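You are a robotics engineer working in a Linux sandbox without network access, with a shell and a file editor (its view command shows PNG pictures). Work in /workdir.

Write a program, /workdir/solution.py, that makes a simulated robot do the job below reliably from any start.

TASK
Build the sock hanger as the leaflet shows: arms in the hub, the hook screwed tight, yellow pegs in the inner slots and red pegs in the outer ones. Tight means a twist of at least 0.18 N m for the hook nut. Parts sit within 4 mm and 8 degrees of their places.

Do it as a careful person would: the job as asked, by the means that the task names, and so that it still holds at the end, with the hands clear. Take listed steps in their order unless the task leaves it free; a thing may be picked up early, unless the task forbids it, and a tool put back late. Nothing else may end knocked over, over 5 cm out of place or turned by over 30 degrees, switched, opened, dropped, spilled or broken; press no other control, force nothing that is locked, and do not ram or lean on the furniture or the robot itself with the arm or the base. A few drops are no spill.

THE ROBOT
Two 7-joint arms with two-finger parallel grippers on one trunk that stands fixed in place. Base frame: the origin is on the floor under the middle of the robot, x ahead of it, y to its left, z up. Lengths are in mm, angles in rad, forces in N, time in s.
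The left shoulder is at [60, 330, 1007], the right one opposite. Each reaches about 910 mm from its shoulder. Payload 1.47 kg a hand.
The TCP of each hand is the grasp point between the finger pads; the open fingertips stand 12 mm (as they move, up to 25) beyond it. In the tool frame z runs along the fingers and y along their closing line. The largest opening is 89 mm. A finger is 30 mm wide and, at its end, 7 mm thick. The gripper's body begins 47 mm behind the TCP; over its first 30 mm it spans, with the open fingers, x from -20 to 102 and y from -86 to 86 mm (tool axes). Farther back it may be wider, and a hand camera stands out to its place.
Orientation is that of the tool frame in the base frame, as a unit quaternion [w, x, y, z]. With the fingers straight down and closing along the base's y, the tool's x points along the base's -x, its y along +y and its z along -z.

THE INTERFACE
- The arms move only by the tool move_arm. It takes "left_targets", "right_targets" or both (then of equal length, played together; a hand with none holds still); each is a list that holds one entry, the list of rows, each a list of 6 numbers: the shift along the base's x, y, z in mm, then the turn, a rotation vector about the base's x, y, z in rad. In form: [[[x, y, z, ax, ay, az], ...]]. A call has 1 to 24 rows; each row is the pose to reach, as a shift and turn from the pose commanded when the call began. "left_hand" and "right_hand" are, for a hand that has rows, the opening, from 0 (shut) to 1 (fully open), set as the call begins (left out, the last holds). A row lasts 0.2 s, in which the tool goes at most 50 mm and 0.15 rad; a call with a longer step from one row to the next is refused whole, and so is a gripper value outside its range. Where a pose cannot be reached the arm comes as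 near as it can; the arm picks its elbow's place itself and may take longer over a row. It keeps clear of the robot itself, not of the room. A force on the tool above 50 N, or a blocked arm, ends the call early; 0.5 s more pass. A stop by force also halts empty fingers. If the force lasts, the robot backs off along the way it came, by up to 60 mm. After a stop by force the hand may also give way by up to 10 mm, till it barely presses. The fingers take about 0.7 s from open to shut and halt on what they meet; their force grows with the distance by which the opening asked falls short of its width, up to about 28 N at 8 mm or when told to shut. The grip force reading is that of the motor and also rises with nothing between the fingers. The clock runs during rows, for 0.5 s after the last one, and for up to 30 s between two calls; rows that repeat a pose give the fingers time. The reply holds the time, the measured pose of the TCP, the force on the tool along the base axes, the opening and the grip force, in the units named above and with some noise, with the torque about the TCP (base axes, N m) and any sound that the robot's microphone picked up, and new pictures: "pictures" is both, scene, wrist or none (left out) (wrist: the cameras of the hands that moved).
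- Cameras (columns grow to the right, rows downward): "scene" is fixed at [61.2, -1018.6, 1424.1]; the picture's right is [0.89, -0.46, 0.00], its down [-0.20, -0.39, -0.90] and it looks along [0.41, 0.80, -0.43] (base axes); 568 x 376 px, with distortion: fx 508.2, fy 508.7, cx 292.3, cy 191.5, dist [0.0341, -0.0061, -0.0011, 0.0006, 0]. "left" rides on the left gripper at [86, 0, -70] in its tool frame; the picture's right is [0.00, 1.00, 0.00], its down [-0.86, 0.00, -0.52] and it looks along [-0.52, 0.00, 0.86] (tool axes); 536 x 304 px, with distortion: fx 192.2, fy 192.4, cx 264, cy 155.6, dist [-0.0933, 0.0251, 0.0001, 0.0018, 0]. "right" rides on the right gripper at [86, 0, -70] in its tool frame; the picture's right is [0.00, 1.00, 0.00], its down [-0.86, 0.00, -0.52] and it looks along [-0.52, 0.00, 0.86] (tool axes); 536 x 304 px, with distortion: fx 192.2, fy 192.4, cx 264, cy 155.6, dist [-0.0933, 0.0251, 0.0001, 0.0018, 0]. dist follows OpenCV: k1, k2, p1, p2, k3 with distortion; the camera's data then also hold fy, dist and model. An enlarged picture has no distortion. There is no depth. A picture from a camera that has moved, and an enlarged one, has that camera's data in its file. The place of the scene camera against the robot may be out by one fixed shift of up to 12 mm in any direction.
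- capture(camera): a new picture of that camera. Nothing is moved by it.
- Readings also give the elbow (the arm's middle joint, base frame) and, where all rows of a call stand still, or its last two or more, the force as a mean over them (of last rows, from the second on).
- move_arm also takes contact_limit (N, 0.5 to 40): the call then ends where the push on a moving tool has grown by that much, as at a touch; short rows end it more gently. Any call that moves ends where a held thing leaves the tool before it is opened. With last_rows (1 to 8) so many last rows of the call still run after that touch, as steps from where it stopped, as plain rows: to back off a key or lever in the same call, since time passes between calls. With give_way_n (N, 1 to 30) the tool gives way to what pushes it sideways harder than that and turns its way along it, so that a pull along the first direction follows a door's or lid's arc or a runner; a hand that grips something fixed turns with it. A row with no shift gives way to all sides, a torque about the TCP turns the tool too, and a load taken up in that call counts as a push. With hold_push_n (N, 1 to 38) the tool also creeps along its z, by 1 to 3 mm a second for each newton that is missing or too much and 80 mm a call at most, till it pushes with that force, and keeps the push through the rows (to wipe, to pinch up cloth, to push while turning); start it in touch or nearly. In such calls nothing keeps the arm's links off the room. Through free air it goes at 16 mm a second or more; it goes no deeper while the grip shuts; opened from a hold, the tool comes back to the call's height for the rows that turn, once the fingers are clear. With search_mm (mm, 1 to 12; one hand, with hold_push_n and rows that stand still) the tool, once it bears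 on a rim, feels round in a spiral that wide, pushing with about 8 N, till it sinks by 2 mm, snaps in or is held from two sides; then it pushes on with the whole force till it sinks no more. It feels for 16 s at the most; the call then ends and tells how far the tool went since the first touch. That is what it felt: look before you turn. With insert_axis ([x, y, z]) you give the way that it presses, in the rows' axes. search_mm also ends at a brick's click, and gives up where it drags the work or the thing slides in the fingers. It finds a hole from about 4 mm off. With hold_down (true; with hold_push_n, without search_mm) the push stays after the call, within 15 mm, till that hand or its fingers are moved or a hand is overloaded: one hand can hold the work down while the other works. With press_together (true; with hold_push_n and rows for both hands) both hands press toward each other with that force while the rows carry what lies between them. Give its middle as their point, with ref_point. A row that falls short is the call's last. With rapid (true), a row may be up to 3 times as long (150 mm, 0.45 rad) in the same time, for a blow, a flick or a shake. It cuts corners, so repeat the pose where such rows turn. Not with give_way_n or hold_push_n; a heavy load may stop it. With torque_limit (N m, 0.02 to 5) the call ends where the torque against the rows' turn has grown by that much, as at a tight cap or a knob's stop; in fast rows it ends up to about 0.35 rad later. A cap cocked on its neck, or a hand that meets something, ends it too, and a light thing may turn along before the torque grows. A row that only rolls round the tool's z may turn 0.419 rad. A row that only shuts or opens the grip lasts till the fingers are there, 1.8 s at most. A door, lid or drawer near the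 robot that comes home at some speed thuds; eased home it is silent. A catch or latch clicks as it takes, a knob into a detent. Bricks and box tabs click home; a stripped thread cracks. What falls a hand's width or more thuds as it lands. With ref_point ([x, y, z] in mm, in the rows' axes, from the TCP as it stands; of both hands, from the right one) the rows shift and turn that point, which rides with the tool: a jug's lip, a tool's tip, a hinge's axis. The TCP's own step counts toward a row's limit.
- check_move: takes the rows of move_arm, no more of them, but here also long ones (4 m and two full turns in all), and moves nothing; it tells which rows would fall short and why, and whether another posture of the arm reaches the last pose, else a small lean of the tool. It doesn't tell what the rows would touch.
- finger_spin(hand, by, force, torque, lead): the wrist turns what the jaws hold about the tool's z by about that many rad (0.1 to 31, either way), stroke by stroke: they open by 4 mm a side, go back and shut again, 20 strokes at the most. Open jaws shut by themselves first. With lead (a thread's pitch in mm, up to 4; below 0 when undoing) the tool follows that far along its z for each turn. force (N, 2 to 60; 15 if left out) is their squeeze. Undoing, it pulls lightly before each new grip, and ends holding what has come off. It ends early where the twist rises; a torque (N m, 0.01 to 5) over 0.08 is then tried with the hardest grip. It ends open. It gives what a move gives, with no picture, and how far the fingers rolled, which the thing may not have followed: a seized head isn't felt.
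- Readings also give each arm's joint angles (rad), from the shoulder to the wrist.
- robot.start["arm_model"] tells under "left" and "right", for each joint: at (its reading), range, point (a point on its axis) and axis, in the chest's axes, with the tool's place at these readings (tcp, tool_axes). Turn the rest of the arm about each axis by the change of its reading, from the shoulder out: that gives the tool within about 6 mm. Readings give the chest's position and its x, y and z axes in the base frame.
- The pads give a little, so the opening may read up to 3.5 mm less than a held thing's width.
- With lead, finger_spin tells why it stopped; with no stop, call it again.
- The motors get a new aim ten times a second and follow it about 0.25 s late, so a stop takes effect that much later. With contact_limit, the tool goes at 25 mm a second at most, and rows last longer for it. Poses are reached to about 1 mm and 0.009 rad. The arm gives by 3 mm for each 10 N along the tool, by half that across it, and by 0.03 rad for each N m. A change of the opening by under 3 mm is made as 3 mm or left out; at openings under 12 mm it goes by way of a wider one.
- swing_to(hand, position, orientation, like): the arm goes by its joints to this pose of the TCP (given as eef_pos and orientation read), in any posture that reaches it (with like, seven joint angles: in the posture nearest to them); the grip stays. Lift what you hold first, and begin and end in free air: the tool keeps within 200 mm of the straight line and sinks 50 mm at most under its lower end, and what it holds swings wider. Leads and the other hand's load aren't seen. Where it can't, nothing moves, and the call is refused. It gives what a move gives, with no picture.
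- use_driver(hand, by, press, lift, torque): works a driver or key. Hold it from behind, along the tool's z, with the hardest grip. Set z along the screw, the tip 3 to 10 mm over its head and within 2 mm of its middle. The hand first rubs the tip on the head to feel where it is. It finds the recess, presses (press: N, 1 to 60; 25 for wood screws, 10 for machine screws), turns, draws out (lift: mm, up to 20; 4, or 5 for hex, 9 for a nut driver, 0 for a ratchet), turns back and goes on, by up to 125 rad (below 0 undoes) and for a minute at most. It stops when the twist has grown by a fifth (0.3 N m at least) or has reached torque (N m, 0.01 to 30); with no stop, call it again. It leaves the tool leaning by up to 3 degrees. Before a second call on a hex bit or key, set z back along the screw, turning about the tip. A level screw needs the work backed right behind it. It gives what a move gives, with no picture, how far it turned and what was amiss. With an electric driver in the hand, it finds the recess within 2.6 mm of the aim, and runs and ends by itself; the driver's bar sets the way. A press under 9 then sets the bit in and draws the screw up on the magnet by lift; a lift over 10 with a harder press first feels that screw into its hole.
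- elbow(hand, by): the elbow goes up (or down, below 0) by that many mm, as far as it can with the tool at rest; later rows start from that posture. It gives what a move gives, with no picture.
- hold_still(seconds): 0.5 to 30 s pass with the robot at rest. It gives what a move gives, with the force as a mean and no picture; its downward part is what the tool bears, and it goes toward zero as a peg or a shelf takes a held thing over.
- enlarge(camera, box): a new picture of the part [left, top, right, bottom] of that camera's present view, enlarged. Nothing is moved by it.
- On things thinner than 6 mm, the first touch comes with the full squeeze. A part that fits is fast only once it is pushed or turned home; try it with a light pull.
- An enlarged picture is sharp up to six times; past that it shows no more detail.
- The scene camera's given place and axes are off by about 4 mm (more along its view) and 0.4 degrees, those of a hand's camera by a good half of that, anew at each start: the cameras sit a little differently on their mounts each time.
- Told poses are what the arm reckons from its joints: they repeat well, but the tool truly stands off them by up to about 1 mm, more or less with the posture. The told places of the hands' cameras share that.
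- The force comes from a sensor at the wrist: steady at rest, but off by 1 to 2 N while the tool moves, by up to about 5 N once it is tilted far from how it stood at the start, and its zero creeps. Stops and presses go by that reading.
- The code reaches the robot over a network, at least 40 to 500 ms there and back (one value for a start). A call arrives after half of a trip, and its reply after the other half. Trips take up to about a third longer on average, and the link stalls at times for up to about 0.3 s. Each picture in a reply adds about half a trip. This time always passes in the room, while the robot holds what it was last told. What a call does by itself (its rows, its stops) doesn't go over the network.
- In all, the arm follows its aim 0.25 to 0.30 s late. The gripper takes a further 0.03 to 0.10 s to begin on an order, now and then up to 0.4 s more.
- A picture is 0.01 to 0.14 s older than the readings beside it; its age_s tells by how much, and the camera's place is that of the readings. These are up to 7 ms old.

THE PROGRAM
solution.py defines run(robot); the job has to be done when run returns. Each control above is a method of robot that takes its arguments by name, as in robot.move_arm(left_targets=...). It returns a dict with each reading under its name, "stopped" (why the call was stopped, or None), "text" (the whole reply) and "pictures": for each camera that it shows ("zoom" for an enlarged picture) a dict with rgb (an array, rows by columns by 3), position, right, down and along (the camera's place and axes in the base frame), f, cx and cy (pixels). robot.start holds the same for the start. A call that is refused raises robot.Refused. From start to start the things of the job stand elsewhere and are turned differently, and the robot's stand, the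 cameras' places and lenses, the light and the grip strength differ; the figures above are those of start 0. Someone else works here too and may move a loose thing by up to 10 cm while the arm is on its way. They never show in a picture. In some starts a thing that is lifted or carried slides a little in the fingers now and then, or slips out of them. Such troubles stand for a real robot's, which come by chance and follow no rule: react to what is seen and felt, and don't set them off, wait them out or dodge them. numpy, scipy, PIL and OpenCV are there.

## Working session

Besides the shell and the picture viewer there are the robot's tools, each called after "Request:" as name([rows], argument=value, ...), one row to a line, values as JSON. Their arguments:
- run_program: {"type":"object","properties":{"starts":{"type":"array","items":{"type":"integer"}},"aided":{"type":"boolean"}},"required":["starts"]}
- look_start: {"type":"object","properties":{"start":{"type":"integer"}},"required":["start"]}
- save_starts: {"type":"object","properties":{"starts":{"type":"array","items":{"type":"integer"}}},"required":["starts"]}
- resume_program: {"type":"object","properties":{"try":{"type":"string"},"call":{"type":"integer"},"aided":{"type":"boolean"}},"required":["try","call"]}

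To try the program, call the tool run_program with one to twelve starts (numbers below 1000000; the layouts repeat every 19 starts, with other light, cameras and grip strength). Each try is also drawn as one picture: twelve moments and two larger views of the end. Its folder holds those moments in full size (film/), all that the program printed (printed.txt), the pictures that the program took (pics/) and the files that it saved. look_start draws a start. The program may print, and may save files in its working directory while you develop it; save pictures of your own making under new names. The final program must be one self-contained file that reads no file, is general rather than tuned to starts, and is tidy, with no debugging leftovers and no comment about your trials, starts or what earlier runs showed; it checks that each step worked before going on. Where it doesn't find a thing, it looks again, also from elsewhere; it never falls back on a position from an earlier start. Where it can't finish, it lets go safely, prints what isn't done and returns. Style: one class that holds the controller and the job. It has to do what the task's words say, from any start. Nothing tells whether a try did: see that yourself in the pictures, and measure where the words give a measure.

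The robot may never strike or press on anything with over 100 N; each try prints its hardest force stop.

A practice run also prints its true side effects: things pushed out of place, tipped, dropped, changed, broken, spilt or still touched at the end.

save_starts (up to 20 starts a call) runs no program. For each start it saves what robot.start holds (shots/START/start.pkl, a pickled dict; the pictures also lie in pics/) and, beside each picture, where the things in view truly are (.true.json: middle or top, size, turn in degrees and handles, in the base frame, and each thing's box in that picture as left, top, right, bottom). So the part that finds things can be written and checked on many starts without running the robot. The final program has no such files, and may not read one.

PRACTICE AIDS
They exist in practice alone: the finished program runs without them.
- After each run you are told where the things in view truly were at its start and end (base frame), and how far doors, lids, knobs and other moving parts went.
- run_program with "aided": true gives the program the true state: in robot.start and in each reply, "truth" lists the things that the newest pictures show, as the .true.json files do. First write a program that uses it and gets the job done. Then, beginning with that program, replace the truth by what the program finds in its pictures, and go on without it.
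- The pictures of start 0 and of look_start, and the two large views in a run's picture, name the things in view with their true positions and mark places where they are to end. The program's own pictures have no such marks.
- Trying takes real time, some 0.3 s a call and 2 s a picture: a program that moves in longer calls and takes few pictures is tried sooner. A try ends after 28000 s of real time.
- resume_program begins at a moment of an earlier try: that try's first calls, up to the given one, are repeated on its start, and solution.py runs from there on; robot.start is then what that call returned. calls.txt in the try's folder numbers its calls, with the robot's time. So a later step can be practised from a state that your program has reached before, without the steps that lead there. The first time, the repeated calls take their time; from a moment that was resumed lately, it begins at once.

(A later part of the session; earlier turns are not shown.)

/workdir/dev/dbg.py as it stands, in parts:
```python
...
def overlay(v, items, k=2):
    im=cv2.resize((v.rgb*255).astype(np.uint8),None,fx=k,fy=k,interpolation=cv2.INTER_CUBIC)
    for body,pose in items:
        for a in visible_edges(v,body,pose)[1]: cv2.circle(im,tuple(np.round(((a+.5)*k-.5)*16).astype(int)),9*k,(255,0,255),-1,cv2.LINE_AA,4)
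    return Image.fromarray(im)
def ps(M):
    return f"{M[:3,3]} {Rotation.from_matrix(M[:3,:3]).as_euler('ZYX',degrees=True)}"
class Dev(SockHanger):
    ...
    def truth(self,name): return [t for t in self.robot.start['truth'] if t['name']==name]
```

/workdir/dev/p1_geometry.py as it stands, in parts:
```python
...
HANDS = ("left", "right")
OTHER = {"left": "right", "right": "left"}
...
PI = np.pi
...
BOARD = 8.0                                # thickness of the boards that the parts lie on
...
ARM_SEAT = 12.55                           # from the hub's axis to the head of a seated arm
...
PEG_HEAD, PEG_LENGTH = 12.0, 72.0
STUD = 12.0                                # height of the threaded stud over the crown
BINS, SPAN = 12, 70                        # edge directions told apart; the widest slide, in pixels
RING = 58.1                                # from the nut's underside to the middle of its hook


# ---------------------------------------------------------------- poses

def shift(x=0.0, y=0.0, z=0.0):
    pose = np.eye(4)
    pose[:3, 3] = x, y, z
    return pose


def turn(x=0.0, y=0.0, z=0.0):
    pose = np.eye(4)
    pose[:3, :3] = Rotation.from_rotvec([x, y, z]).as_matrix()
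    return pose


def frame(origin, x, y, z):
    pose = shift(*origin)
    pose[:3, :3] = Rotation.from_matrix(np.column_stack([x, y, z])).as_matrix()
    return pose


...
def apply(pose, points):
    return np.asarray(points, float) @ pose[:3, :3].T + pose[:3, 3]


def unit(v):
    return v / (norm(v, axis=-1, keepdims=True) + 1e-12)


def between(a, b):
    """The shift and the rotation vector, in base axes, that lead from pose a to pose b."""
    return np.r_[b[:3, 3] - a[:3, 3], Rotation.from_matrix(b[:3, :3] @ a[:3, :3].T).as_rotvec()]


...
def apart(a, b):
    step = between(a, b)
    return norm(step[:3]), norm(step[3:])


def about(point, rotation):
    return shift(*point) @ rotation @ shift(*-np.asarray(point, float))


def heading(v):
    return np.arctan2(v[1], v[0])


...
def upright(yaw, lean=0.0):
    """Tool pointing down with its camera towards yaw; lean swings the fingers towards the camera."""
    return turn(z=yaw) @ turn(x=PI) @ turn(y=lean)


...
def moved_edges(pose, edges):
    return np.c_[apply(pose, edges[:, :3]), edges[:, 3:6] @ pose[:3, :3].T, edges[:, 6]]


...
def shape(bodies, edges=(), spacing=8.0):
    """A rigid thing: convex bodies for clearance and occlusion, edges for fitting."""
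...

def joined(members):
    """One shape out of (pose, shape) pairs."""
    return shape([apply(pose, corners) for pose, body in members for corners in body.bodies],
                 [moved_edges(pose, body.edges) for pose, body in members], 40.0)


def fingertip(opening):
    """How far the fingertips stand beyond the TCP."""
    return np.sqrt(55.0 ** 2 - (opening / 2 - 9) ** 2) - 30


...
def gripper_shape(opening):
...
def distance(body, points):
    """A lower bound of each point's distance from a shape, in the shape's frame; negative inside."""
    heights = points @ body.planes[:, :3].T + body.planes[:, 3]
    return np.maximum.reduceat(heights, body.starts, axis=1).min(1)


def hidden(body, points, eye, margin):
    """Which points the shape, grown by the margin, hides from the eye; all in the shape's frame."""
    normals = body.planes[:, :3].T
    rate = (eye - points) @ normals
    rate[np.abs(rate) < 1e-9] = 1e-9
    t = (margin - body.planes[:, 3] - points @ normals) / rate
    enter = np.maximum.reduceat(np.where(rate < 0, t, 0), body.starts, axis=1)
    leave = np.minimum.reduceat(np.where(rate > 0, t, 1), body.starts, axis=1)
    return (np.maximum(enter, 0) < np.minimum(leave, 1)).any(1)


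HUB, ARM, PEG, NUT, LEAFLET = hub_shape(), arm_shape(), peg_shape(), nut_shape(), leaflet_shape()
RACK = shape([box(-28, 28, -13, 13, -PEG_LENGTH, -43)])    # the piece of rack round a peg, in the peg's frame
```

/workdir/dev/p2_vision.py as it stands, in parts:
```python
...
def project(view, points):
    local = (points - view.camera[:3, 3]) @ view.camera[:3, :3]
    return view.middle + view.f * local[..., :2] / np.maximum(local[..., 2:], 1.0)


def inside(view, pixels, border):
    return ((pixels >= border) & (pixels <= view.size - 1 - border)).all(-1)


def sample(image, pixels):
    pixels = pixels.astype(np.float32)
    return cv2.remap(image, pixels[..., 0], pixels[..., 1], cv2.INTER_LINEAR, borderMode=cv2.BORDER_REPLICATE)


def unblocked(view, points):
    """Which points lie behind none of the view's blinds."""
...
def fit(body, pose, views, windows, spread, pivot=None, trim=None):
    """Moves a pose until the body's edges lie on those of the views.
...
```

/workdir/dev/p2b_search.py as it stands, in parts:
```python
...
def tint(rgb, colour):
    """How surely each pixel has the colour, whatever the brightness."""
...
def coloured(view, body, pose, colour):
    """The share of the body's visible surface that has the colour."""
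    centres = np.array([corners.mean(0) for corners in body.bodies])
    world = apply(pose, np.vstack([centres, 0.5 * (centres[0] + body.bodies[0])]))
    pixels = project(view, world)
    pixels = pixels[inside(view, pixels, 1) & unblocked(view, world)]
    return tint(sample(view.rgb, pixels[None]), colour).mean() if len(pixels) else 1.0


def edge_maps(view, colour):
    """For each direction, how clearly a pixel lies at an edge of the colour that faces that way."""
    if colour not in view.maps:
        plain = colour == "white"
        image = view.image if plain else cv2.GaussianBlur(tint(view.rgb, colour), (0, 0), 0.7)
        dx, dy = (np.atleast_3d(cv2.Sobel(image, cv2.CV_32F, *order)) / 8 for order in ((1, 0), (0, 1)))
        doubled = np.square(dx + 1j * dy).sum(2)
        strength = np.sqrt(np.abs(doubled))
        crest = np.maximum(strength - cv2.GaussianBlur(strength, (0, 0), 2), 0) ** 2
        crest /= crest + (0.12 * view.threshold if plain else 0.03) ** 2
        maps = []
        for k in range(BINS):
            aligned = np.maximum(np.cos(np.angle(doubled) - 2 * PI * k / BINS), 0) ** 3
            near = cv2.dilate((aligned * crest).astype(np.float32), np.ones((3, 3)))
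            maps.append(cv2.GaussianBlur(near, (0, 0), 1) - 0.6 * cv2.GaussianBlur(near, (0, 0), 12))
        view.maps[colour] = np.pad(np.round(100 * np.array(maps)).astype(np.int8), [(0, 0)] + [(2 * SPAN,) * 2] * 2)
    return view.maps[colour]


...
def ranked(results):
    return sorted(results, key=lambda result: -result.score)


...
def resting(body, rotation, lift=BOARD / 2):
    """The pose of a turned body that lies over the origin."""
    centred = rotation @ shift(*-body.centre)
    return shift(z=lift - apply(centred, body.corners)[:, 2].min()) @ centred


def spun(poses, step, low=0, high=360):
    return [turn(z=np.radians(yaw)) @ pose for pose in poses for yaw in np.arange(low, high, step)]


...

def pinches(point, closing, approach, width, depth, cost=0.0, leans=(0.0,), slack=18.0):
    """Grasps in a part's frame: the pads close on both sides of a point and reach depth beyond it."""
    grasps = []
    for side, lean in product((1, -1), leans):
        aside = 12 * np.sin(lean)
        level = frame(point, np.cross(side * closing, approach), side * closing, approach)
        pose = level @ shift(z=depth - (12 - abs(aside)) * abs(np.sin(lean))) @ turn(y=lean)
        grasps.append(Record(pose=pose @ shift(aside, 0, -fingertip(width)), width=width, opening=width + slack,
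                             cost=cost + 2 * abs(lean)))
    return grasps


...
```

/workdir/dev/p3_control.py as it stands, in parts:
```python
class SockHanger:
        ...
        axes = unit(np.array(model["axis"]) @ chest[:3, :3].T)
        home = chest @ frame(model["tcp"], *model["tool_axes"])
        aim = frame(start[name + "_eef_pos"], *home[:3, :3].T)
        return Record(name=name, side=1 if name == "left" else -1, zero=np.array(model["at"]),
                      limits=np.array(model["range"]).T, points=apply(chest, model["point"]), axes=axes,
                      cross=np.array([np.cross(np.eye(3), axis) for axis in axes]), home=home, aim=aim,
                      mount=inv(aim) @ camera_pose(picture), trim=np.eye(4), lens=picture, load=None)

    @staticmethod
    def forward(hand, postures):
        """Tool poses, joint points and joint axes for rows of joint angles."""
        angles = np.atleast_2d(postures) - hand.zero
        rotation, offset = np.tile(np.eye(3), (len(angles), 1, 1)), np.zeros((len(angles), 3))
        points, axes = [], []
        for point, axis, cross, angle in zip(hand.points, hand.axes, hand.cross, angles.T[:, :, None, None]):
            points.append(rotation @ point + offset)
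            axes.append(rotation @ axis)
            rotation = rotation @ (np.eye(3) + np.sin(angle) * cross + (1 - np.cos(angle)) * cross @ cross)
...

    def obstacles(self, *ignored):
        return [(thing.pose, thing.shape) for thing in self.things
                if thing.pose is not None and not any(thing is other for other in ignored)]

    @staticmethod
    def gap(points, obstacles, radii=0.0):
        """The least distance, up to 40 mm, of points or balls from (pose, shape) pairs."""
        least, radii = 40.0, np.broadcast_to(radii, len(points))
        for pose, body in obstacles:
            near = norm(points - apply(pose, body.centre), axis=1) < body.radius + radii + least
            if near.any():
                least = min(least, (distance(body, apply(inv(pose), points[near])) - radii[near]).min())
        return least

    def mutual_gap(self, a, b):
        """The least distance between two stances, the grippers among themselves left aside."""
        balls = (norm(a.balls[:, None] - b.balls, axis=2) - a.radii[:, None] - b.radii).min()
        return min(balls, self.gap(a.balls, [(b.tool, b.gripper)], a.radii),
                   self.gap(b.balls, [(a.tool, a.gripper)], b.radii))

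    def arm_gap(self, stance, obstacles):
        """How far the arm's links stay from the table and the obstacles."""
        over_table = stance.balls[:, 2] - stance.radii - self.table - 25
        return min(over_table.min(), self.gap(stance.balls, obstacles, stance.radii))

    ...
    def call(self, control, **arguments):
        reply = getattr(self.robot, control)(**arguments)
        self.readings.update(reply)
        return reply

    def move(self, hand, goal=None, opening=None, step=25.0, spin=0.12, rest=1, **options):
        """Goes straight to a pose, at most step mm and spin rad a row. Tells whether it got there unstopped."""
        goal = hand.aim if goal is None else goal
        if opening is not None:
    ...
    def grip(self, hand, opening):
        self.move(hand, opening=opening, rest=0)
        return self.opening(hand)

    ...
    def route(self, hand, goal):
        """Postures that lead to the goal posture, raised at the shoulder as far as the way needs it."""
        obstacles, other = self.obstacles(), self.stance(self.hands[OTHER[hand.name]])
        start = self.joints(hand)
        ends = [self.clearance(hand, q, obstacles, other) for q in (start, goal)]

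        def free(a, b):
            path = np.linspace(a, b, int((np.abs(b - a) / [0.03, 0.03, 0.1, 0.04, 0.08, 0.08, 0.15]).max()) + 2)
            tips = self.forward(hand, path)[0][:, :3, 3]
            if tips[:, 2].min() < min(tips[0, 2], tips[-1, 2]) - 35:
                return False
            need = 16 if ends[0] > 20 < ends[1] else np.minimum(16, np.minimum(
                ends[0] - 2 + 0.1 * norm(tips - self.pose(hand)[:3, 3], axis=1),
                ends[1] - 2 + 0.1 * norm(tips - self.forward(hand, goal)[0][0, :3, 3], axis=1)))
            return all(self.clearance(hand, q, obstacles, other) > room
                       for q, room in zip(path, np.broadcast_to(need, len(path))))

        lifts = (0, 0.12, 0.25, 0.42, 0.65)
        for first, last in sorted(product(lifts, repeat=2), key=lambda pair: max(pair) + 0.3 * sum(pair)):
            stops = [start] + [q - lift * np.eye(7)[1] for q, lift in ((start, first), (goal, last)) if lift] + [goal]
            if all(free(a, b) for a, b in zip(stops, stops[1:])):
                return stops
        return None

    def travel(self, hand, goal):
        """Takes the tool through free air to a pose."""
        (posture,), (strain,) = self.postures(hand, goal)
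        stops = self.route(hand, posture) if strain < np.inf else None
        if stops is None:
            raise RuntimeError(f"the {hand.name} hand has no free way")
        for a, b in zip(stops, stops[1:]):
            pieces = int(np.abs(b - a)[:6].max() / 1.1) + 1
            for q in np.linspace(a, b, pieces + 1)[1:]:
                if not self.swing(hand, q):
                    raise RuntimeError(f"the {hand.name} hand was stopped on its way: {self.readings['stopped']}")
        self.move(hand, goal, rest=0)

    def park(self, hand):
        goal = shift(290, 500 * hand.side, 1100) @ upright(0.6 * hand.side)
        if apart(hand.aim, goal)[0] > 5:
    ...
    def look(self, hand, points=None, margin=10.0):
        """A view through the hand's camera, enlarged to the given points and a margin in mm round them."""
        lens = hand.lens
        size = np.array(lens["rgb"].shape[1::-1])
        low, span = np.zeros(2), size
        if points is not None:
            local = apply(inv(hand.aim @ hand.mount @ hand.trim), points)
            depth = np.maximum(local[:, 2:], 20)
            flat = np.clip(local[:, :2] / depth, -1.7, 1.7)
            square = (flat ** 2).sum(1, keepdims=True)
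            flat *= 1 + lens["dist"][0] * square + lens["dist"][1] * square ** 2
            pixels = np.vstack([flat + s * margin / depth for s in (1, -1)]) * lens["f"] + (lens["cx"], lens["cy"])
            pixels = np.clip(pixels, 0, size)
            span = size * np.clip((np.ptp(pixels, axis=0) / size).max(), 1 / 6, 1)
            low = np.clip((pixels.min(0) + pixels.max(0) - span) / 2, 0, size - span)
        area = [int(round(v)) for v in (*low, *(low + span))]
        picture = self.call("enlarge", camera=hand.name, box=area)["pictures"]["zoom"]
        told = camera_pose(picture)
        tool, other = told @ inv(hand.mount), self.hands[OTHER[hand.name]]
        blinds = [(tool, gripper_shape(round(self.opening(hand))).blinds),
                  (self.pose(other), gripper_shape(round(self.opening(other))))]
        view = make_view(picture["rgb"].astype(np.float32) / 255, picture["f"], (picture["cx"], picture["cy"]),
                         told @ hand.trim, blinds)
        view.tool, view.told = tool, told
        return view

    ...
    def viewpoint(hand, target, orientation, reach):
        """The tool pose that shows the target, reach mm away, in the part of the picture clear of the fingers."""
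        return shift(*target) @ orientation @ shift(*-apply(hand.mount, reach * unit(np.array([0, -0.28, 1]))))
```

View /tmp/m.png

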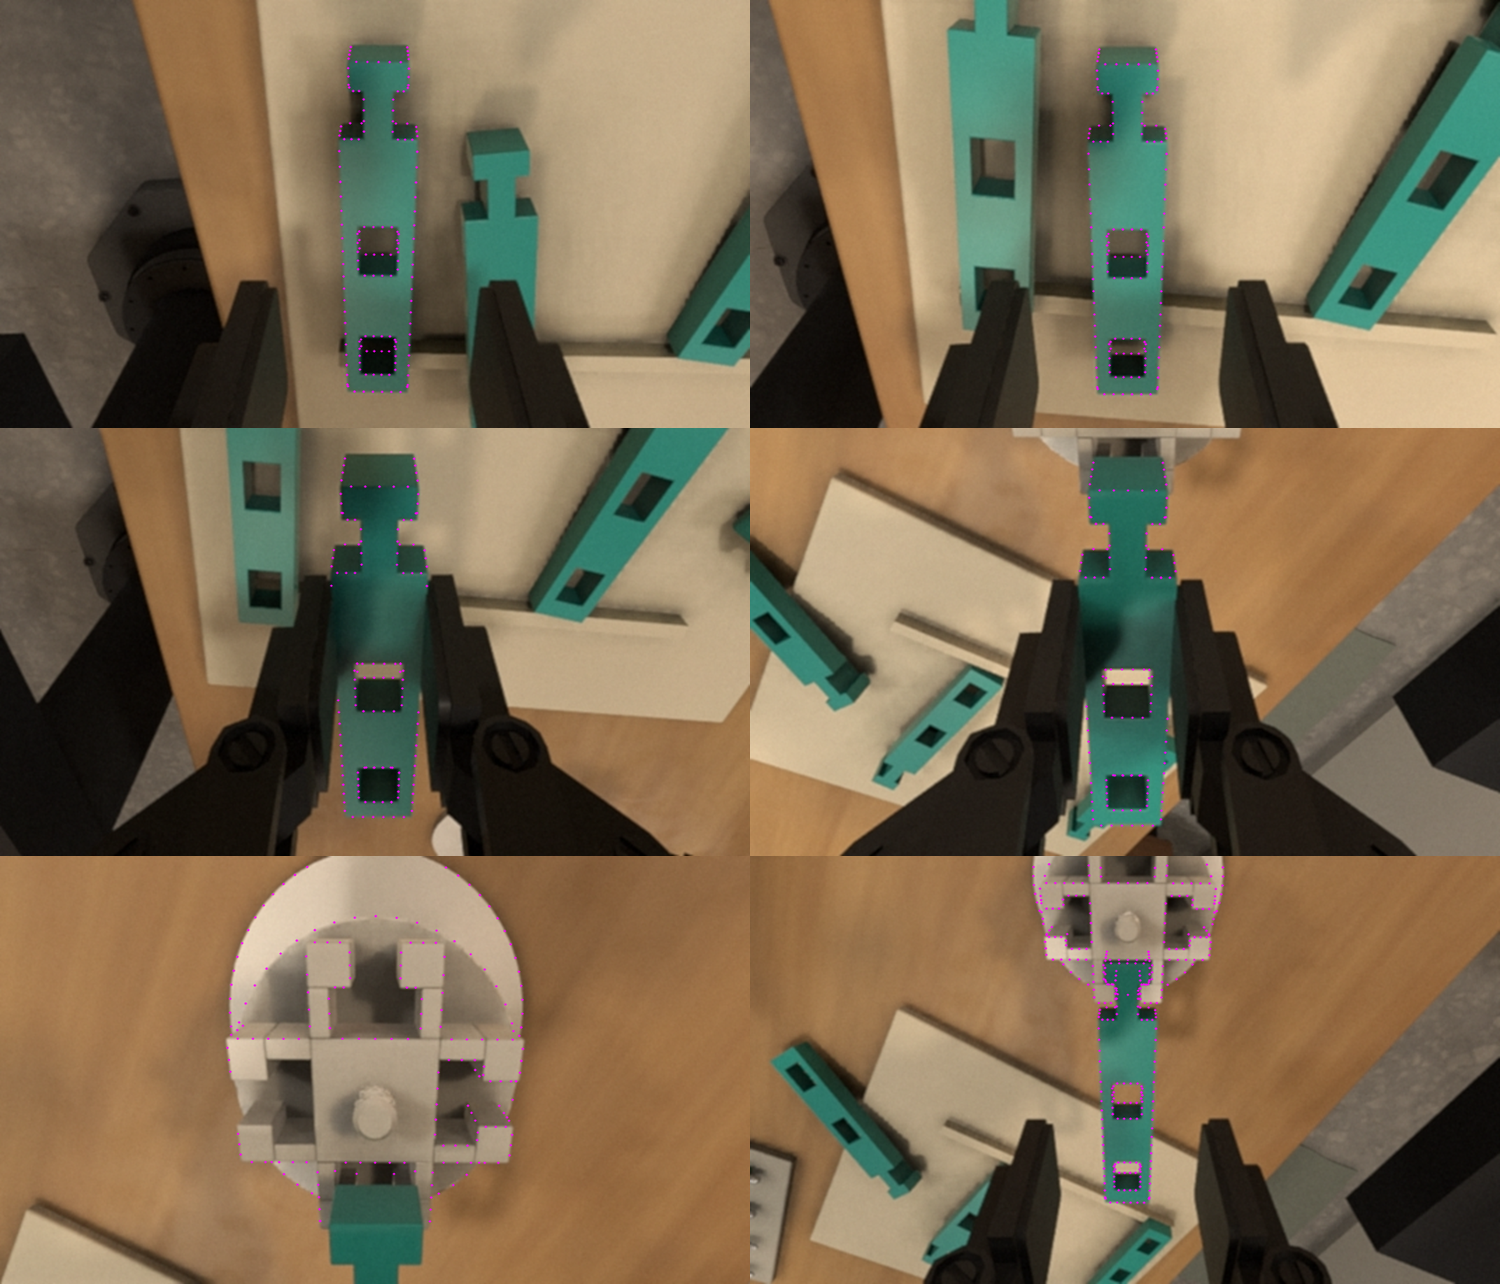

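```bash
cd /workdir && python - <<'E'
s=open('dev/p1_geometry.py').read()
s=s.replace('''RING = 58.1                                # from the nut's underside to the middle of its hook
''','''RING = 58.1                                # from the nut's underside to the middle of its hook
FOUND = 0.45                               # the least score of a fit that is believed


class Setback(Exception):
    """A step did not work; the job goes on from what is seen afterwards."""
''')
s=s.replace('''def hidden(body, points''','''def gap(points, obstacles, radii=0.0):
    """The least distance, up to 40 mm, of points or balls from (pose, shape) pairs."""
    least, radii = 40.0, np.broadcast_to(radii, len(points))
    for pose, body in obstacles:
        near = norm(points - apply(pose, body.centre), axis=1) < body.radius + radii + least
        if near.any():
            least = min(least, (distance(body, apply(inv(pose), points[near])) - radii[near]).min())
    return least


def room(pose, body, obstacles):
    """The least distance of a shape from (pose, shape) pairs, tested from both sides."""
    skins = [apply(place, other.skin) for place, other in obstacles]
    return min(gap(apply(pose, body.skin), obstacles), gap(np.vstack(skins), [(pose, body)]))


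def hidden(body, points''')
open('dev/p1_geometry.py','w').write(s)

s=open('dev/p2b_search.py').read()
a=s.index('def pinches('); 
s=s[:a]+'''def pinches(point, closing, approach, width, depth, cost=0.0, leans=(0.0,)):
    """Grasps in a part's frame: the pads close on both sides of a point and reach depth beyond it."""
    grasps = []
    for side, lean in product((1, -1), leans):
        aside = 12 * np.sin(lean)
        level = frame(point, np.cross(side * closing, approach), side * closing, approach)
        pose = level @ shift(z=depth - (12 - abs(aside)) * abs(np.sin(lean))) @ turn(y=lean)
        grasps.append(Record(pose=pose @ shift(aside, 0, -fingertip(width)), width=width, cost=cost + 2 * abs(lean)))
    return grasps


def arm_grasps():
    grasps = []
    for x in (38, 52, 81, 102):
        cost = abs(x - 50) / 30
        above = pinches((x, 0, 0), Y, -Z, 21.9, 10, cost, (0, 0.35, -0.35, 0.7, -0.7))
        for grasp in above:
            grasp.cost += 2.5 * (grasp.pose[0, 0] > 0)    # the camera should look down on the head
        grasps += above + pinches((x, 0, -11.8), Y, Z, 21.9, 8.5, 0.0, (0, 0.4, -0.4))
        for s in (1, -1):
            grasps += pinches((max(x, 45), 11 * s, -5.9), Z, -s * Y, 11.8, 15, 0.0, (0, 0.4, -0.4))
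    return grasps


def peg_grasps():
    grasps = pinches((0, 0, 0), Y, -Z, 16, 10, 0.0, (0, 0.3, -0.3, 0.6, -0.6))
    grasps += pinches((0, 0, 0), X, -Z, 24, 10, 2.5, (0, 0.3, -0.3))
    for s in (1, -1):
        grasps += pinches((0, 5.3 * s, -52), X, -s * Y, 12.5, 8.5, 0.0, (0, 0.4, -0.4))
        grasps += pinches((6.2 * s, 0, -52), Y, -s * X, 10.6, 9.5, 0.0, (0, 0.4, -0.4))
    return grasps


def nut_grasps():
    grasps = pinches((0, 0, RING), Y, -Z, 8, 19)
    for s in (1, -1):
        grasps += pinches((0, 0, RING), Y, s * X, 8, 4, 1.0, (0, 0.4, -0.4))
    for roll in np.arange(12) * PI / 6:
        across, inwards = turn(z=roll)[:3, :2].T
        grasps += pinches((0, 0, 2), across, inwards, 54, 12, 0.0, (0, 0.35, -0.35))
    return grasps


def peg_kind(colour):
    lying = [resting(PEG, turn(x=PI / 2 + 0.04)), resting(PEG, turn(y=PI / 2 + 0.11))]
    return Record(name=colour + " peg", shape=PEG, colour=colour, grasps=peg_grasps(), entry=PEG_LENGTH - PEG_HEAD,
                  lift=PEG_LENGTH + 22, rests=spun([resting(PEG, LEVEL, BOARD)], 12, 0, 180), falls=spun(lying, 10),
                  flips=[LEVEL], symmetry=spun([LEVEL], 180))


# A kind of part: its looks and grasps, how far over its place it enters and is carried, how it usually rests and may
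# have fallen, the turns that look alike from afar, and the turns in which it fits its place.
LEVEL = np.eye(4)
BACK = shift(z=-60)
ARMS = Record(name="arm", shape=ARM, colour="teal", grasps=arm_grasps(), entry=20.0, lift=55.0,
              rests=spun([resting(ARM, turn(x=roll)) for roll in (0, PI / 2)], 6), falls=[],
              flips=[about(ARM.centre, turn(z=yaw) @ turn(x=k * PI / 2)) for yaw in (0, PI) for k in range(4)],
              symmetry=[LEVEL])
HOOK = Record(name="hook nut", shape=NUT, colour="white", grasps=nut_grasps(), entry=STUD, lift=75.0,
              rests=spun([resting(NUT, turn(y=-PI / 2))]
                         + [resting(NUT, turn(y=-1.9) @ turn(z=s * PI / 2), 2) for s in (1, -1)], 9),
              falls=spun([resting(NUT, turn(y=PI / 2)), resting(NUT, LEVEL)], 12),
              flips=spun([LEVEL], 45), symmetry=spun([LEVEL], 60, 0, 180))
YELLOW, RED = peg_kind("yellow"), peg_kind("red")
HUBS = Record(name="hub", shape=HUB, colour="white", lift=3.0, rests=spun([resting(HUB, LEVEL, 0)], 10, 0, 90),
              grasps=[grasp for across in (X, Y) for grasp in pinches((0, 0, 0), across, -Z, 55.9, 14, 0, (0, 0.3, -0.3))])
'''
s=s.replace('''    centres = np.array([corners.mean(0) for corners in body.bodies])
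    world = apply(pose, np.vstack([centres, 0.5 * (centres[0] + body.bodies[0])]))
    pixels = project(view, world)
    pixels = pixels[inside(view, pixels, 1) & unblocked(view, world)]
    return tint(sample(view.rgb, pixels[None]), colour).mean() if len(pixels) else 1.0
''','''    centres = np.array([corners.mean(0) for corners in body.bodies])
    world = apply(pose, np.vstack([centres, 0.5 * (centres[0] + body.bodies[0])]))
    pixels = project(view, world)
    pixels = pixels[inside(view, pixels, 1) & unblocked(view, world)]
    return tint(sample(view.rgb, pixels[None]), colour).mean() if colour and len(pixels) else 1.0
''')
s=s.replace('plain = colour == "white"','plain = colour in ("white", None)')
open('dev/p2b_search.py','w').write(s)

s=open('dev/p3_control.py').read()
a=s.index('    def obstacles('); b=s.index('    def mutual_gap')
s=s[:a]+'''    def obstacles(self, *ignored):
        return [(thing.pose, thing.shape) for thing in self.things if not any(thing is other for other in ignored)]

'''+s[b:]
s=s.replace('self.gap(','gap(')
s=s.replace('''        return min(balls, gap(a.balls, [(b.tool, b.gripper)], a.radii),
                   gap(b.balls, [(a.tool, a.gripper)], b.radii))''','''        return min(balls, gap(a.balls, [(b.tool, b.gripper)], a.radii), gap(b.balls, [(a.tool, a.gripper)], b.radii))''')
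s=s.replace('''    def mutual_gap(self, a, b):''','''    @staticmethod
    def mutual_gap(a, b):''')
s=s.replace('''        self.readings.update(reply)
        return reply
''','''        self.readings.update(reply)
        for hand in self.hands.values():
            if hand.load:
                hand.load.pose = self.pose(hand) @ hand.load.grip
        return reply
''')
s=s.replace("obstacles, other = self.obstacles(), self.stance","obstacles, other = self.obstacles(hand.load), self.stance")
s=s.replace('raise RuntimeError','raise Setback')
s=s.replace('''        view.tool, view.told = tool, told''','''        view.tool, view.told, view.grippers = tool, told, blinds''')
open('dev/p3_control.py','w').write(s)
E
cat > dev/p4_job.py <<'E'
    def spot(self, thing, views, guesses, reach, spread, pivot=None, tries=3):
        """Fits a thing to views in which all other things may hide parts of it."""
        for view in views:
            view.blinds = view.grippers + self.obstacles(thing)
        return locate(views, thing.shape, thing.kind.colour, guesses, reach, spread, pivot, tries)

    def views_of(self, hand, point, radius, angles, count):
        """Up to count views of a point from the (yaw, lean, reach) angles that the arm can take."""
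        outwards, views = heading(point - hand.points[0]), []
        self.park(self.hands[OTHER[hand.name]])
        for yaw, lean, reach in angles:
            goal = self.viewpoint(hand, point, upright(outwards + yaw, lean), reach)
            if len(views) < count and self.travel(hand, goal, optional=True):
                views.append(self.look(hand, point[None], radius))
        if not views:
            raise Setback(f"the {hand.name} hand finds no place to look from")
        return views

    def nearer_hand(self, point):
        return min(self.hands.values(), key=lambda hand: norm(point - hand.points[0]))

    def inspect(self, part):
        """Looks closely at a loose part, from two sides, and tells whether it lies there."""
        centre = apply(part.pose, part.shape.centre)
        angles = [(0, 0, 190), (0, 0.6, 200), (1.2, 0.5, 200), (-1.2, 0.5, 200), (1.2, 0, 200), (-1.2, 0, 200),
                  (0, 0.3, 260), (0, 0.75, 260), (0, 0.75, 340)]
        views = self.views_of(self.nearer_hand(centre), centre, part.shape.radius + 15, angles, 2)
        flips = [part.pose @ flip for flip in part.kind.flips]
        found = self.spot(part, views, flips, 20, (10, 10, 8, 0.2, 0.2, 0.2), tries=len(flips))
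        if found.score > FOUND:
            part.pose = found.pose
        return found.score > FOUND

    def check_load(self, hand):
        """Measures how the part lies in the fingers, and tells whether it has stayed as it was."""
        part = hand.load
        if self.opening(hand) < 2:
            raise Setback(f"the {part.kind.name} has slipped out of the fingers")
        view = self.look(hand, apply(hand.aim @ part.grip, part.shape.corners), 8)
        pivot = view.tool @ shift(z=18)
        before, spread = view.tool @ part.grip, (3, 0.4, 3, 0.01, 0.1, 0.01)
        found = self.spot(part, [view], [before], 3, spread, pivot)
        if found.score < 0.65:
            slips = [pivot @ shift(z=z) @ turn(y=pitch) @ inv(pivot) @ before
                     for z in (-3, 0, 3, 6) for pitch in np.arange(-0.6, 0.61, 0.06)]
            found = ranked([found, self.spot(part, [view], slips, 10, spread, pivot, 6)])[0]
        if found.score < 0.3:
            raise Setback(f"the {part.kind.name} is not seen in the fingers")
        part.pose, part.grip = found.pose, inv(view.tool) @ found.pose
        return strayed(part.shape, before, found.pose) < 4

    def move_hanger(self, pose):
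        """Notes a new pose of the hub, and with it of all that is mounted on it."""
        change = pose @ inv(self.hub.pose)
        for thing in [self.hub] + self.mounted():
            thing.pose = change @ thing.pose

    def mounted(self):
        return [socket.part for socket in self.sockets if socket.part]

    def find_hanger(self, views, reach=8, turns=(0,)):
        """Fits the hub with all that is mounted on it, and tells whether it was found."""
        members = [self.hub] + self.mounted()
        body = joined([(inv(self.hub.pose) @ thing.pose, thing.shape) for thing in members])
        for view in views:
            view.blinds = view.grippers + self.obstacles(*members)
        guesses = [self.hub.pose @ turn(z=yaw) for yaw in turns]
        found = locate(views, body, None, guesses, reach, (4, 4, 0.7, 0.002, 0.002, 0.06))
        if found.score > FOUND:
            self.move_hanger(shift(*found.pose[:3, 3]) @ turn(z=heading(found.pose[:3, 0])))
        return found.score > FOUND

    def calibrate(self, hand, spread):
        """Views of the hub from many sides give both its pose and the camera's true place on the hand."""
        angles = [(0, 0.27, 230), (1.5, -0.15, 190), (1.5, 0.6, 190), (0, -0.2, 170), (-1.5, 0.6, 190),
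                  (-1.5, -0.15, 190), (0, 0.7, 190), (0.8, 0.7, 240), (-0.8, 0.7, 240), (0, 0.9, 280)]
        views = self.views_of(hand, apply(self.hub.pose, (0, 0, -25)), 68, angles, 6)
        first = self.spot(self.hub, views[:1], [self.hub.pose], 20, (8, 8, 2, 0.005, 0.005, 0.1))
        found = fit(HUB, first.pose, views, (14, 10, 7, 5, 3, 2, 2), spread, trim=(2, 2, 2, 0.005, 0.005, 0.005))
        if found.score < 0.6:
            raise Setback("the hub is not where it was seen")
        hand.trim = inv(views[0].told) @ views[0].camera
        self.move_hanger(found.pose)

    # ------------------------------------------------------------ planning

    def stations(self, hand, part, pose, grasps, socket=None):
        """The grasps by which the arm reaches the part at a pose, backs off from it and lifts it."""
        grasps = [grasp for grasp in grasps if (pose @ grasp.pose)[2, 2] < -0.6]
        tools = np.reshape([pose @ grasp.pose for grasp in grasps], (-1, 4, 4))
        postures, strains = self.postures(hand, np.stack([tools, tools @ BACK, shift(z=part.kind.lift) @ tools], 1))
        return [Record(hand=hand, grasp=grasp, pose=pose, tool=tool, postures=q, socket=socket, crowding=None,
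                       cost=strain.sum() + 3 * (1 + tool[2, 2]))
                for grasp, tool, q, strain in zip(grasps, tools, postures.reshape(-1, 3, 7), strains.reshape(-1, 3))
                if strain.sum() < np.inf and np.ptp(q, axis=0).max() < 1]

    def crowding(self, station, part):
        """A cost for how little room a station leaves; picks the opening that leaves the most."""
        if station.crowding is None:
            obstacles, tool = self.obstacles(part), station.tool
            floor = np.clip(apply(station.pose, part.shape.corners)[:, 2].min(), self.table, self.table + BOARD)
            least = min(self.arm_gap(self.stance(station.hand, q), obstacles) for q in station.postures) - 10
            choices = []
            for slack in (20, 13, 8):
                gripper = gripper_shape(round(station.grasp.width + slack))
                heights = apply(tool, gripper.skin)[:, 2] - floor
                over_floor = np.where(gripper.skin[:, 2] > -20, 3 * heights + 3, heights - 15).min()
                choices.append((min(room(tool, gripper, obstacles), over_floor, slack / 2), slack))
            free, slack = max(choices)
            station.opening = station.grasp.width + slack
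            gripper = gripper_shape(round(station.opening))
            for step in (tool @ BACK, shift(z=part.kind.lift / 2) @ tool, shift(z=part.kind.lift) @ tool):
                least = min(least, room(step, gripper, obstacles))
            least = min(least, free)
            station.crowding = max(0, 8 - least) ** 2 / 8 if least > 1.5 else np.inf
        return station.crowding

    def meeting(self, part, giver, taker):
        """Where in the air the part can pass from one hand's grasp to the other's, or None."""
        a, b = giver.grasp.pose, taker.grasp.pose
        shapes = [gripper_shape(round(side.grasp.width + 20)) for side in (giver, taker)]
        passes = [(a, b), (a @ shift(z=-25), b), (a, b @ shift(z=-25)), (a @ BACK, b), (a, b @ BACK)]
        if a[:3, 2] @ b[:3, 2] > 0.5 or any(room(p, shapes[0], [(q, shapes[1])]) < 9 for p, q in passes):
            return None
        across = unit(a[:3, 2] - b[:3, 2])
        down = a[:3, 2] + b[:3, 2] - 0.01 * (a[:3, 0] + a[:3, 1])
        down = unit(down - across * (down @ across))
        local = frame((a[:3, 3] + b[:3, 3]) / 2, across, np.cross(down, across), down)
        options = list(product((-150, 0, 150), (910, 1000), (0, 0.5, -0.5), (0, 0.6, -0.6, 1.2, -1.2)))
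        poses = np.array([shift(self.front + 100, y, z) @ upright(yaw - giver.hand.side * PI / 2) @ turn(x=roll)
                          for y, z, yaw, roll in options]) @ inv(local)
        costs, sides = np.abs(np.array(options) - (0, 910, 0, 0)) @ (0.001, 0.004, 0.4, 0.4), []
        for side in (giver, taker):
            tools = poses @ side.grasp.pose
            postures, strains = self.postures(side.hand, np.stack([tools, tools @ BACK], 1))
            sides.append(postures.reshape(-1, 2, 7))
            costs += strains.reshape(-1, 2).sum(1) + np.where(np.ptp(sides[-1], axis=1).max(1) < 1, 0, np.inf)
        obstacles = self.obstacles(part)
        for k in np.argsort(costs)[:min(25, np.isfinite(costs).sum())]:
            stances = [[self.stance(side.hand, q, side.grasp.width + 20) for q in postures[k]]
                       for side, postures in zip((giver, taker), sides)]
            gaps = [self.mutual_gap(p, q) for p, q in product(*stances)] + [room(poses[k], part.shape, obstacles)]
            gaps += [min(self.arm_gap(stance, obstacles), room(stance.tool, stance.gripper, obstacles),
                         apply(stance.tool, stance.gripper.skin)[:, 2].min() - self.table - 25)
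                     for stance in stances[0] + stances[1]]
            if min(gaps) > 22:
                return Record(pose=poses[k], cost=costs[k], hand=taker.hand, grasp=taker.grasp,
                              opening=taker.grasp.width + 20)
        return None

    def plan(self, part, sockets):
        """The cheapest way of a part into one of the sockets: a station, any hand-overs and a last station."""
        kind, holder = part.kind, self.holder(part)
        grasps = {name: kind.grasps for name in HANDS}
        if holder:
            held = Record(pose=inv(part.grip), width=self.opening(holder), cost=0.0)
            starts = [Record(hand=holder, grasp=held, cost=0.0, crowding=0.0)]
            grasps[holder.name] = kind.grasps + [held] * (part.grasp_upright)
        else:
            starts = [s for hand in self.hands.values() for s in self.stations(hand, part, part.pose, kind.grasps)]
        ends = [station for hand, socket, twist in product(self.hands.values(), sockets, kind.symmetry) for station
                in self.stations(hand, part, socket.holder.pose @ socket.place @ twist, grasps[hand.name], socket)]
        for end in ends:
            end.cost += end.grasp.cost
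        pairs = sorted(product(starts, ends), key=lambda pair: pair[0].cost + pair[1].cost)
        direct = cheapest([pair for pair in pairs if pair[0].grasp is pair[1].grasp and pair[0].hand is pair[1].hand],
                          lambda pair: pair[0].cost + pair[1].cost,
                          lambda pair: self.crowding(pair[0], part) + self.crowding(pair[1], part))
        if direct:
            return direct
        starts, ends = ([station for station in sorted(group, key=lambda station: station.cost)[:40]
                         if self.crowding(station, part) < np.inf] for group in (starts, ends))
        pairs = sorted(product(starts, ends), key=lambda pair: sum(s.cost + s.crowding for s in pair))
        for start, end in pairs:
            meeting = start.hand is not end.hand and self.meeting(part, start, end)
            if meeting:
                return start, meeting, end
        for start, end in [pair for pair in pairs if pair[0].hand is pair[1].hand][:12]:
            for grasp in sorted(kind.grasps, key=lambda grasp: grasp.cost):
                middle = Record(hand=self.hands[OTHER[start.hand.name]], grasp=grasp)
                first = self.meeting(part, start, middle)
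                second = first and self.meeting(part, middle, end)
                if second:
                    return start, first, second, end
        raise Setback(f"there is no way to bring the {kind.name} to its place")

    def holder(self, part):
        return next((hand for hand in self.hands.values() if hand.load is part), None)

    # ------------------------------------------------------------ handling

    def seize(self, part, station):
        """Brings the open hand before the part, looks, closes in and grips. False where the part lies otherwise."""
        hand, grasp = station.hand, station.grasp
        self.grip(hand, station.opening)
        self.travel(hand, part.pose @ grasp.pose @ BACK)
        view = self.look(hand, apply(part.pose, part.shape.corners), 12)
        found = self.spot(part, [view], [part.pose], 8, (3, 3, 1, 0.03, 0.03, 0.06))
        if found.score < FOUND:
            raise Setback(f"the {part.kind.name} is no longer where it was")
        stray, part.pose = strayed(part.shape, part.pose, found.pose), found.pose
        if stray > 5:
            return False
        goal = part.pose @ grasp.pose
        self.move(hand, goal @ shift(z=-35), contact_limit=8, rest=0)
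        self.move(hand, goal, step=3, contact_limit=5)
        if apart(hand.aim, goal)[0] > 4 or abs(self.grip(hand, 0) - grasp.width) > 3.5:
            self.grip(hand, station.opening)
            self.move(hand, goal @ BACK, contact_limit=10, rest=0)
            grasp.cost += 1.5
            raise Setback(f"the fingers did not close well on the {part.kind.name}")
        part.grip = inv(hand.aim) @ part.pose
        part.grasp_upright = True
        hand.load = part
        return True

    def release(self, hand, opening):
        hand.load = None
        self.grip(hand, opening)
        self.move(hand, hand.aim @ BACK, contact_limit=10, rest=0)

    def take(self, part, station):
        hand = station.hand
        self.park(self.hands[OTHER[hand.name]])
        if self.seize(part, station):
            if not self.move(hand, shift(z=part.kind.lift) @ hand.aim, contact_limit=12):
                raise Setback(f"the {part.kind.name} did not come free")
            self.check_load(hand)

    def hand_over(self, part, meeting):
        giver = self.holder(part)
        self.park(meeting.hand)
        self.travel(giver, meeting.pose @ inv(part.grip))
        if self.check_load(giver):
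            grip, giver.load = part.grip, None
            try:
                taken = self.seize(part, meeting)
            finally:
                if not meeting.hand.load:
                    part.grip, giver.load = grip, part
            if taken:
                self.release(giver, self.opening(giver) + 20)
                self.park(giver)
                self.check_load(meeting.hand)

    def aim_at(self, hand, station):
        """From just over the socket: measures the part and the socket, and gives the part's pose when seated."""
        socket, part = station.socket, hand.load
        twist = inv(socket.holder.pose @ socket.place) @ station.pose
        self.check_load(hand)
        view = self.look(hand, np.vstack([apply(socket.holder.pose, socket.holder.shape.corners), station.pose[:3, 3]]), 12)
        if not self.find_hanger([view]):
            raise Setback("the hanger is no longer where it was")
        if socket.holder is not self.hub:
            found = self.spot(socket.holder, [view], [socket.holder.pose], 4, (2, 2, 0.7, 0.01, 0.01, 0.03))
            if found.score < FOUND:
                raise Setback("the arm for the peg is not seen")
            socket.holder.pose = found.pose
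        station.pose = socket.holder.pose @ socket.place @ twist
        return station.pose

    def lower(self, hand, pose, height, **options):
        """Brings the held part straight to a height over a pose."""
        return self.move(hand, shift(z=height) @ pose @ inv(hand.load.grip), **options)

    def insert(self, part, station):
        hand, kind, socket = station.hand, part.kind, station.socket
        self.park(self.hands[OTHER[hand.name]])
        self.travel(hand, shift(z=kind.lift) @ station.pose @ inv(part.grip))
        if not self.check_load(hand):
            return
        self.lower(hand, station.pose, kind.entry + 12, contact_limit=6)
        pose = self.aim_at(hand, station)
        self.lower(hand, pose, kind.entry + 4, contact_limit=6, rest=3)
        return pose
E
python - <<'E'
s=open('/workdir/dev/p3_control.py').read()
s=s.replace('''    def travel(self, hand, goal):
        """Takes the tool through free air to a pose."""''','''    def travel(self, hand, goal, optional=False):
        """Takes the tool through free air to a pose. If that is optional, it tells whether there was a way."""''')
s=s.replace('''        if stops is None:
            raise''','''        if stops is None:
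            if optional:
                return False
            raise''')
s=s.replace('''        self.move(hand, goal, rest=0)

    def park''','''        self.move(hand, goal, rest=0)
        return True

    def park''')
open('/workdir/dev/p3_control.py','w').write(s)
s=open('/workdir/dev/p1_geometry.py').read()
s=s.replace('''def gap(points''','''def strayed(body, a, b):
    """How far any corner of a shape moves between two poses."""
    return norm(apply(a, body.corners) - apply(b, body.corners), axis=1).max()


def gap(points''')
s=s.replace('''def joined(members):
    """One shape out of (pose, shape) pairs."""
    return shape([apply(pose, corners) for pose, body in members for corners in body.bodies],
                 [moved_edges(pose, body.edges) for pose, body in members], 40.0)
''','''def joined(members):
    """One shape, for fitting only, out of (pose, shape) pairs."""
    counts = np.cumsum([0] + [len(body.planes) for _, body in members])
    return Record(planes=np.vstack([body.planes @ inv(pose) for pose, body in members]), centre=members[0][1].centre,
                  starts=np.concatenate([body.starts + count for (_, body), count in zip(members, counts)]),
                  edges=np.vstack([moved_edges(pose, body.edges) for pose, body in members]))
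''')
s=s.replace('''# ---------------------------------------------------------------- poses
''','''def cheapest(options, bound, extra):
    """The option whose bound and extra cost add up to the least, or None; options come sorted by their bound."""
    best, least = None, np.inf
    for option in options:
        if bound(option) >= least - 0.2:
            break
        if bound(option) + extra(option) < least:
            best, least = option, bound(option) + extra(option)
    return best


# ---------------------------------------------------------------- poses
''')
open('/workdir/dev/p1_geometry.py','w').write(s)
s=open('/workdir/dev/p2b_search.py').read()
s=s.replace('''    centres = np.array([corners.mean(0) for corners in body.bodies])
''','''    if colour is None:
        return 1.0
    centres = np.array([corners.mean(0) for corners in body.bodies])
''').replace("if colour and len(pixels) else 1.0","if len(pixels) else 1.0")
open('/workdir/dev/p2b_search.py','w').write(s)
E
cat > dev/x_common.py <<'E'
LOG=open('log.txt','w')
def log(*a):
    print(*a,file=LOG); LOG.flush()
def tpose(t,body):
    return shift(*t['centre'])@turn(z=np.radians(t['yaw']))@shift(*-body.centre)
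KINDS={k.name:k for k in (ARMS,HOOK,YELLOW,RED,HUBS)}
_locate=locate
def locate(views,body,colour,guesses,*a,**k):
    t=time.process_time(); r=_locate(views,body,colour,guesses,*a,**k)
    g=min(guesses,key=lambda g:apart(g,r.pose)[0]+60*apart(g,r.pose)[1]); d=between(g,r.pose)
    log(f'    locate {colour} v{[v.n for v in views]} s={r.score:.2f} n={r.count} d={d[:3].round(1)} {np.degrees(d[3:]).round(1)} {time.process_time()-t:.1f}s')
    for v in views: overlay(v,[(body,r.pose)]).save(f'o{v.n:03d}.png')
    return r
class XX(Dev):
    calls=0
    def save(self,tag):
        d=dict(vars(self)); d.pop('robot'); d['readings']={k:v for k,v in self.readings.items() if k!='pictures'}
        pickle.dump(d,open(f'state_{tag}.pkl','wb')); log('SAVED',tag,'calls',self.calls,'clock',self.readings['clock'])
    def call(self,c,**a):
        self.calls+=1
        r=super().call(c,**a)
        if r.get('stopped'): log('    stop',self.calls,r['stopped'][:110])
        for l in r.get('text','').split('\n'):
            if 'sound' in l or 'heard' in l or 'microphone' in l: log('    SOUND',self.calls,l)
        return r
    @classmethod
    def load(cls,robot,f):
        j=cls.__new__(cls); vars(j).update(pickle.load(open(f,'rb'))); j.robot=robot
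        for t in j.things:
            if getattr(t,'kind',None): t.kind=KINDS[t.kind.name]; t.shape=t.kind.shape
        for s in j.sockets: s.kind=KINDS[s.kind.name]
        return j
    def st(self,hand,tag=''):
        r=self.readings; n=hand.name
        log(tag,ps(self.pose(hand)),'F',r[n+'_contact_force'],'T',r[n+'_wrist_torque'],'w',r[n+'_gripper_width'],'q7',r[n+'_joint angles'][6])
    def plan(self,part,sockets):
        t=time.process_time(); p=super().plan(part,sockets)
        log('  plan',part.kind.name,[(s.hand.name,s.grasp.pose[:3,3].round().tolist(),s.grasp.pose[:3,2].round(1).tolist(),round(float(s.cost),1),round(float(getattr(s,'crowding',0)),1)) for s in p],f'{time.process_time()-t:.1f}s call {self.calls}'); return p
    def from_truth(j):
        h=j.truth('sock hanger hub')[0]; bd=j.truth('hanger peg board')[0]['centre']
        j.hub=Record(kind=HUBS,pose=shift(*h['centre'][:2],844)@turn(z=np.radians(h['yaw'])),shape=HUB)
        j.things=[j.hub,Record(kind=None,pose=shift(bd[0]+225,h['centre'][1],740),shape=LEAFLET)]
        j.things+=[Record(kind=ARMS,pose=tpose(t,ARM),shape=ARM) for t in j.truth('hanger arm')]
        j.things+=[Record(kind=RED,pose=tpose(t,PEG),shape=PEG) for t in j.truth('hanger peg')]
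        j.things+=[Record(kind=None,pose=tpose(t,PEG),shape=RACK) for t in j.truth('hanger peg')]
        j.front=min(t['centre'][0] for t in j.truth('hanger peg'))-50
        t=j.truth('hook nut')[0]
        j.things+=[Record(kind=HOOK,pose=shift(*t['centre'])@turn(z=np.radians(t['yaw']+180))@turn(y=-PI/2)@shift(*-NUT.centre),shape=NUT)]
        j.sockets=[Record(kind=ARMS,holder=j.hub,place=s,part=None) for s in spun([shift(ARM_SEAT)],90)]+[Record(kind=HOOK,holder=j.hub,place=LEVEL,part=None)]
    def bring(j,part):
        socks=[s for s in j.sockets if s.kind is part.kind and not s.part]
        for _ in range(8):
            p=j.plan(part,socks)
            if not j.holder(part): j.take(part,p[0])
            elif len(p)>2: j.hand_over(part,p[1])
            else:
                pose=j.insert(part,p[1])
                if pose is not None: return p[1],pose
E
grep -n "def nut_truth" -A8 dev/dims.py
cat > dev/x2.py <<'E'
def run(robot):
    j=XX(robot); L,R=j.left,j.right; j.from_truth()
    j.calibrate(L,(5,5,3,.002,.002,.1)); log(ps(j.hub.pose),ps(L.trim))
    j.calibrate(R,(1,1,.5,.002,.002,.01)); log(ps(j.hub.pose),ps(R.trim))
    j.save('calib')
    for a in [t for t in j.things if t.kind is ARMS]:
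        log('arm',j.inspect(a))
        s,pose=j.bring(a); h=s.hand
        j.lower(h,pose,-1.5,step=3,contact_limit=5,rest=2); j.st(h,'in')
        j.release(h,s.opening); s.socket.part=a; a.pose=pose
        v=j.look(h,apply(pose,ARM.corners),30); j.find_hanger([v]); f=j.spot(a,[v],[a.pose],3,(1,1,1,.03,.03,.03)); a.pose=f.pose
        log('seated',ps(inv(j.hub.pose@s.socket.place)@a.pose))
    j.save('arms')
    n=[t for t in j.things if t.kind is HOOK][0]
    log('nut',j.inspect(n))
    s,pose=j.bring(n); j.station=s
    j.save('nut')
E
cat > mk.sh <<'E'
#!/bin/bash
cd /workdir; cat dev/p1_geometry.py dev/p2_vision.py dev/p2b_search.py dev/p3_control.py dev/p4_job.py "$@" > solution.py
python -m pyflakes solution.py 2>/dev/null | head; python -c "import ast;ast.parse(open('solution.py').read())"
E
./mk.sh dev/dbg.py dev/x_common.py dev/x2.py
```

```text
32:def nut_truth(n,roll=None):
33-    roll={8:-PI/2,15:PI/2}.get(n,PI) if roll is None else roll
34-    t=truth(n,'hook nut')[0]; y,tl=np.radians([t['yaw']+{8:90,15:-90,3:180,7:180,16:180}.get(n,0),t['tilt']])
35-    return shift(*t['centre'])@turn(z=y)@turn(y=tl)@turn(z=roll)@shift(z=-42)
```

Request:
run_program(starts=[1], aided=true)

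```text
start 1: the program crashed; ended at 84 s after 52 calls; force stops 0; side effects: none; picture: runs/012_start1/film.png
truly, at the start (base frame, mm): sock hanger hub middle [500.0, 298.0, 798.0], turned 27.0 degrees; hanger arm middle [368.0, 565.0, 758.0], turned -94.0 degrees; hanger peg middle [374.0, -8.0, 784.0], turned -93.0 degrees; hanger peg middle [380.0, 96.0, 784.0], turned -93.0 degrees; hanger arm middle [407.0, 536.0, 758.0], turned -88.0 degrees; hanger peg middle [446.0, -64.0, 784.0], turned -93.0 degrees; hanger peg middle [371.0, -60.0, 784.0], turned -93.0 degrees; hanger arm middle [498.0, 564.0, 755.0], turned -104.0 degrees; hanger peg middle [452.0, 40.0, 784.0], turned -93.0 degrees; hanger peg middle [449.0, -12.0, 784.0], turned -93.0 degrees; hanger arm middle [598.0, 520.0, 752.0], turned -34.0 degrees; hanger peg middle [377.0, 44.0, 784.0], turned -93.0 degrees; hanger peg middle [455.0, 92.0, 784.0], turned -93.0 degrees; hook nut middle [588.0, 65.0, 773.0], turned -26.0 degrees; hanger peg board middle [465.0, 13.0, 758.0], turned -93.0 degrees; yellow plug middle [674.0, -67.0, 754.0], turned -90.0 degrees
truly, at the end (base frame, mm): sock hanger hub middle [500.0, 298.0, 798.0], turned 27.0 degrees; hanger arm middle [374.0, 535.0, 758.0], turned -95.0 degrees; hanger peg middle [374.0, -8.0, 784.0], turned -93.0 degrees; hanger peg middle [380.0, 96.0, 784.0], turned -93.0 degrees; hanger arm middle [407.0, 536.0, 758.0], turned -88.0 degrees; hanger peg middle [446.0, -64.0, 784.0], turned -93.0 degrees; hanger peg middle [371.0, -60.0, 784.0], turned -93.0 degrees; hanger arm middle [498.0, 564.0, 755.0], turned -104.0 degrees; hanger peg middle [452.0, 40.0, 784.0], turned -93.0 degrees; hanger peg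 middle [449.0, -12.0, 784.0], turned -93.0 degrees; hanger arm middle [598.0, 520.0, 752.0], turned -34.0 degrees; hanger peg middle [377.0, 44.0, 784.0], turned -93.0 degrees; hanger peg middle [455.0, 92.0, 784.0], turned -93.0 degrees; hook nut middle [588.0, 65.0, 773.0], turned -26.0 degrees; hanger arm board middle [468.0, 558.0, 748.0], turned -94.0 degrees; green plug middle [674.0, 607.0, 754.0], turned -90.0 degrees
Traceback (most recent call last):
  File "solution.py", line 1244, in run
    s,pose=j.bring(a); h=s.hand
           ~~~~~~~^^^
  File "solution.py", line 1232, in bring
    if not j.holder(part): j.take(part,p[0])
                           ~~~~~~^^^^^^^^^^^
  File "solution.py", line 1106, in take
    if self.seize(part, station):
       ~~~~~~~~~~^^^^^^^^^^^^^^^
  File "solution.py", line 1092, in seize
    raise Setback(f"the fingers did not close well on the {part.kind.name}")
<run_path>.Setback: the fingers did not close well on the arm
```

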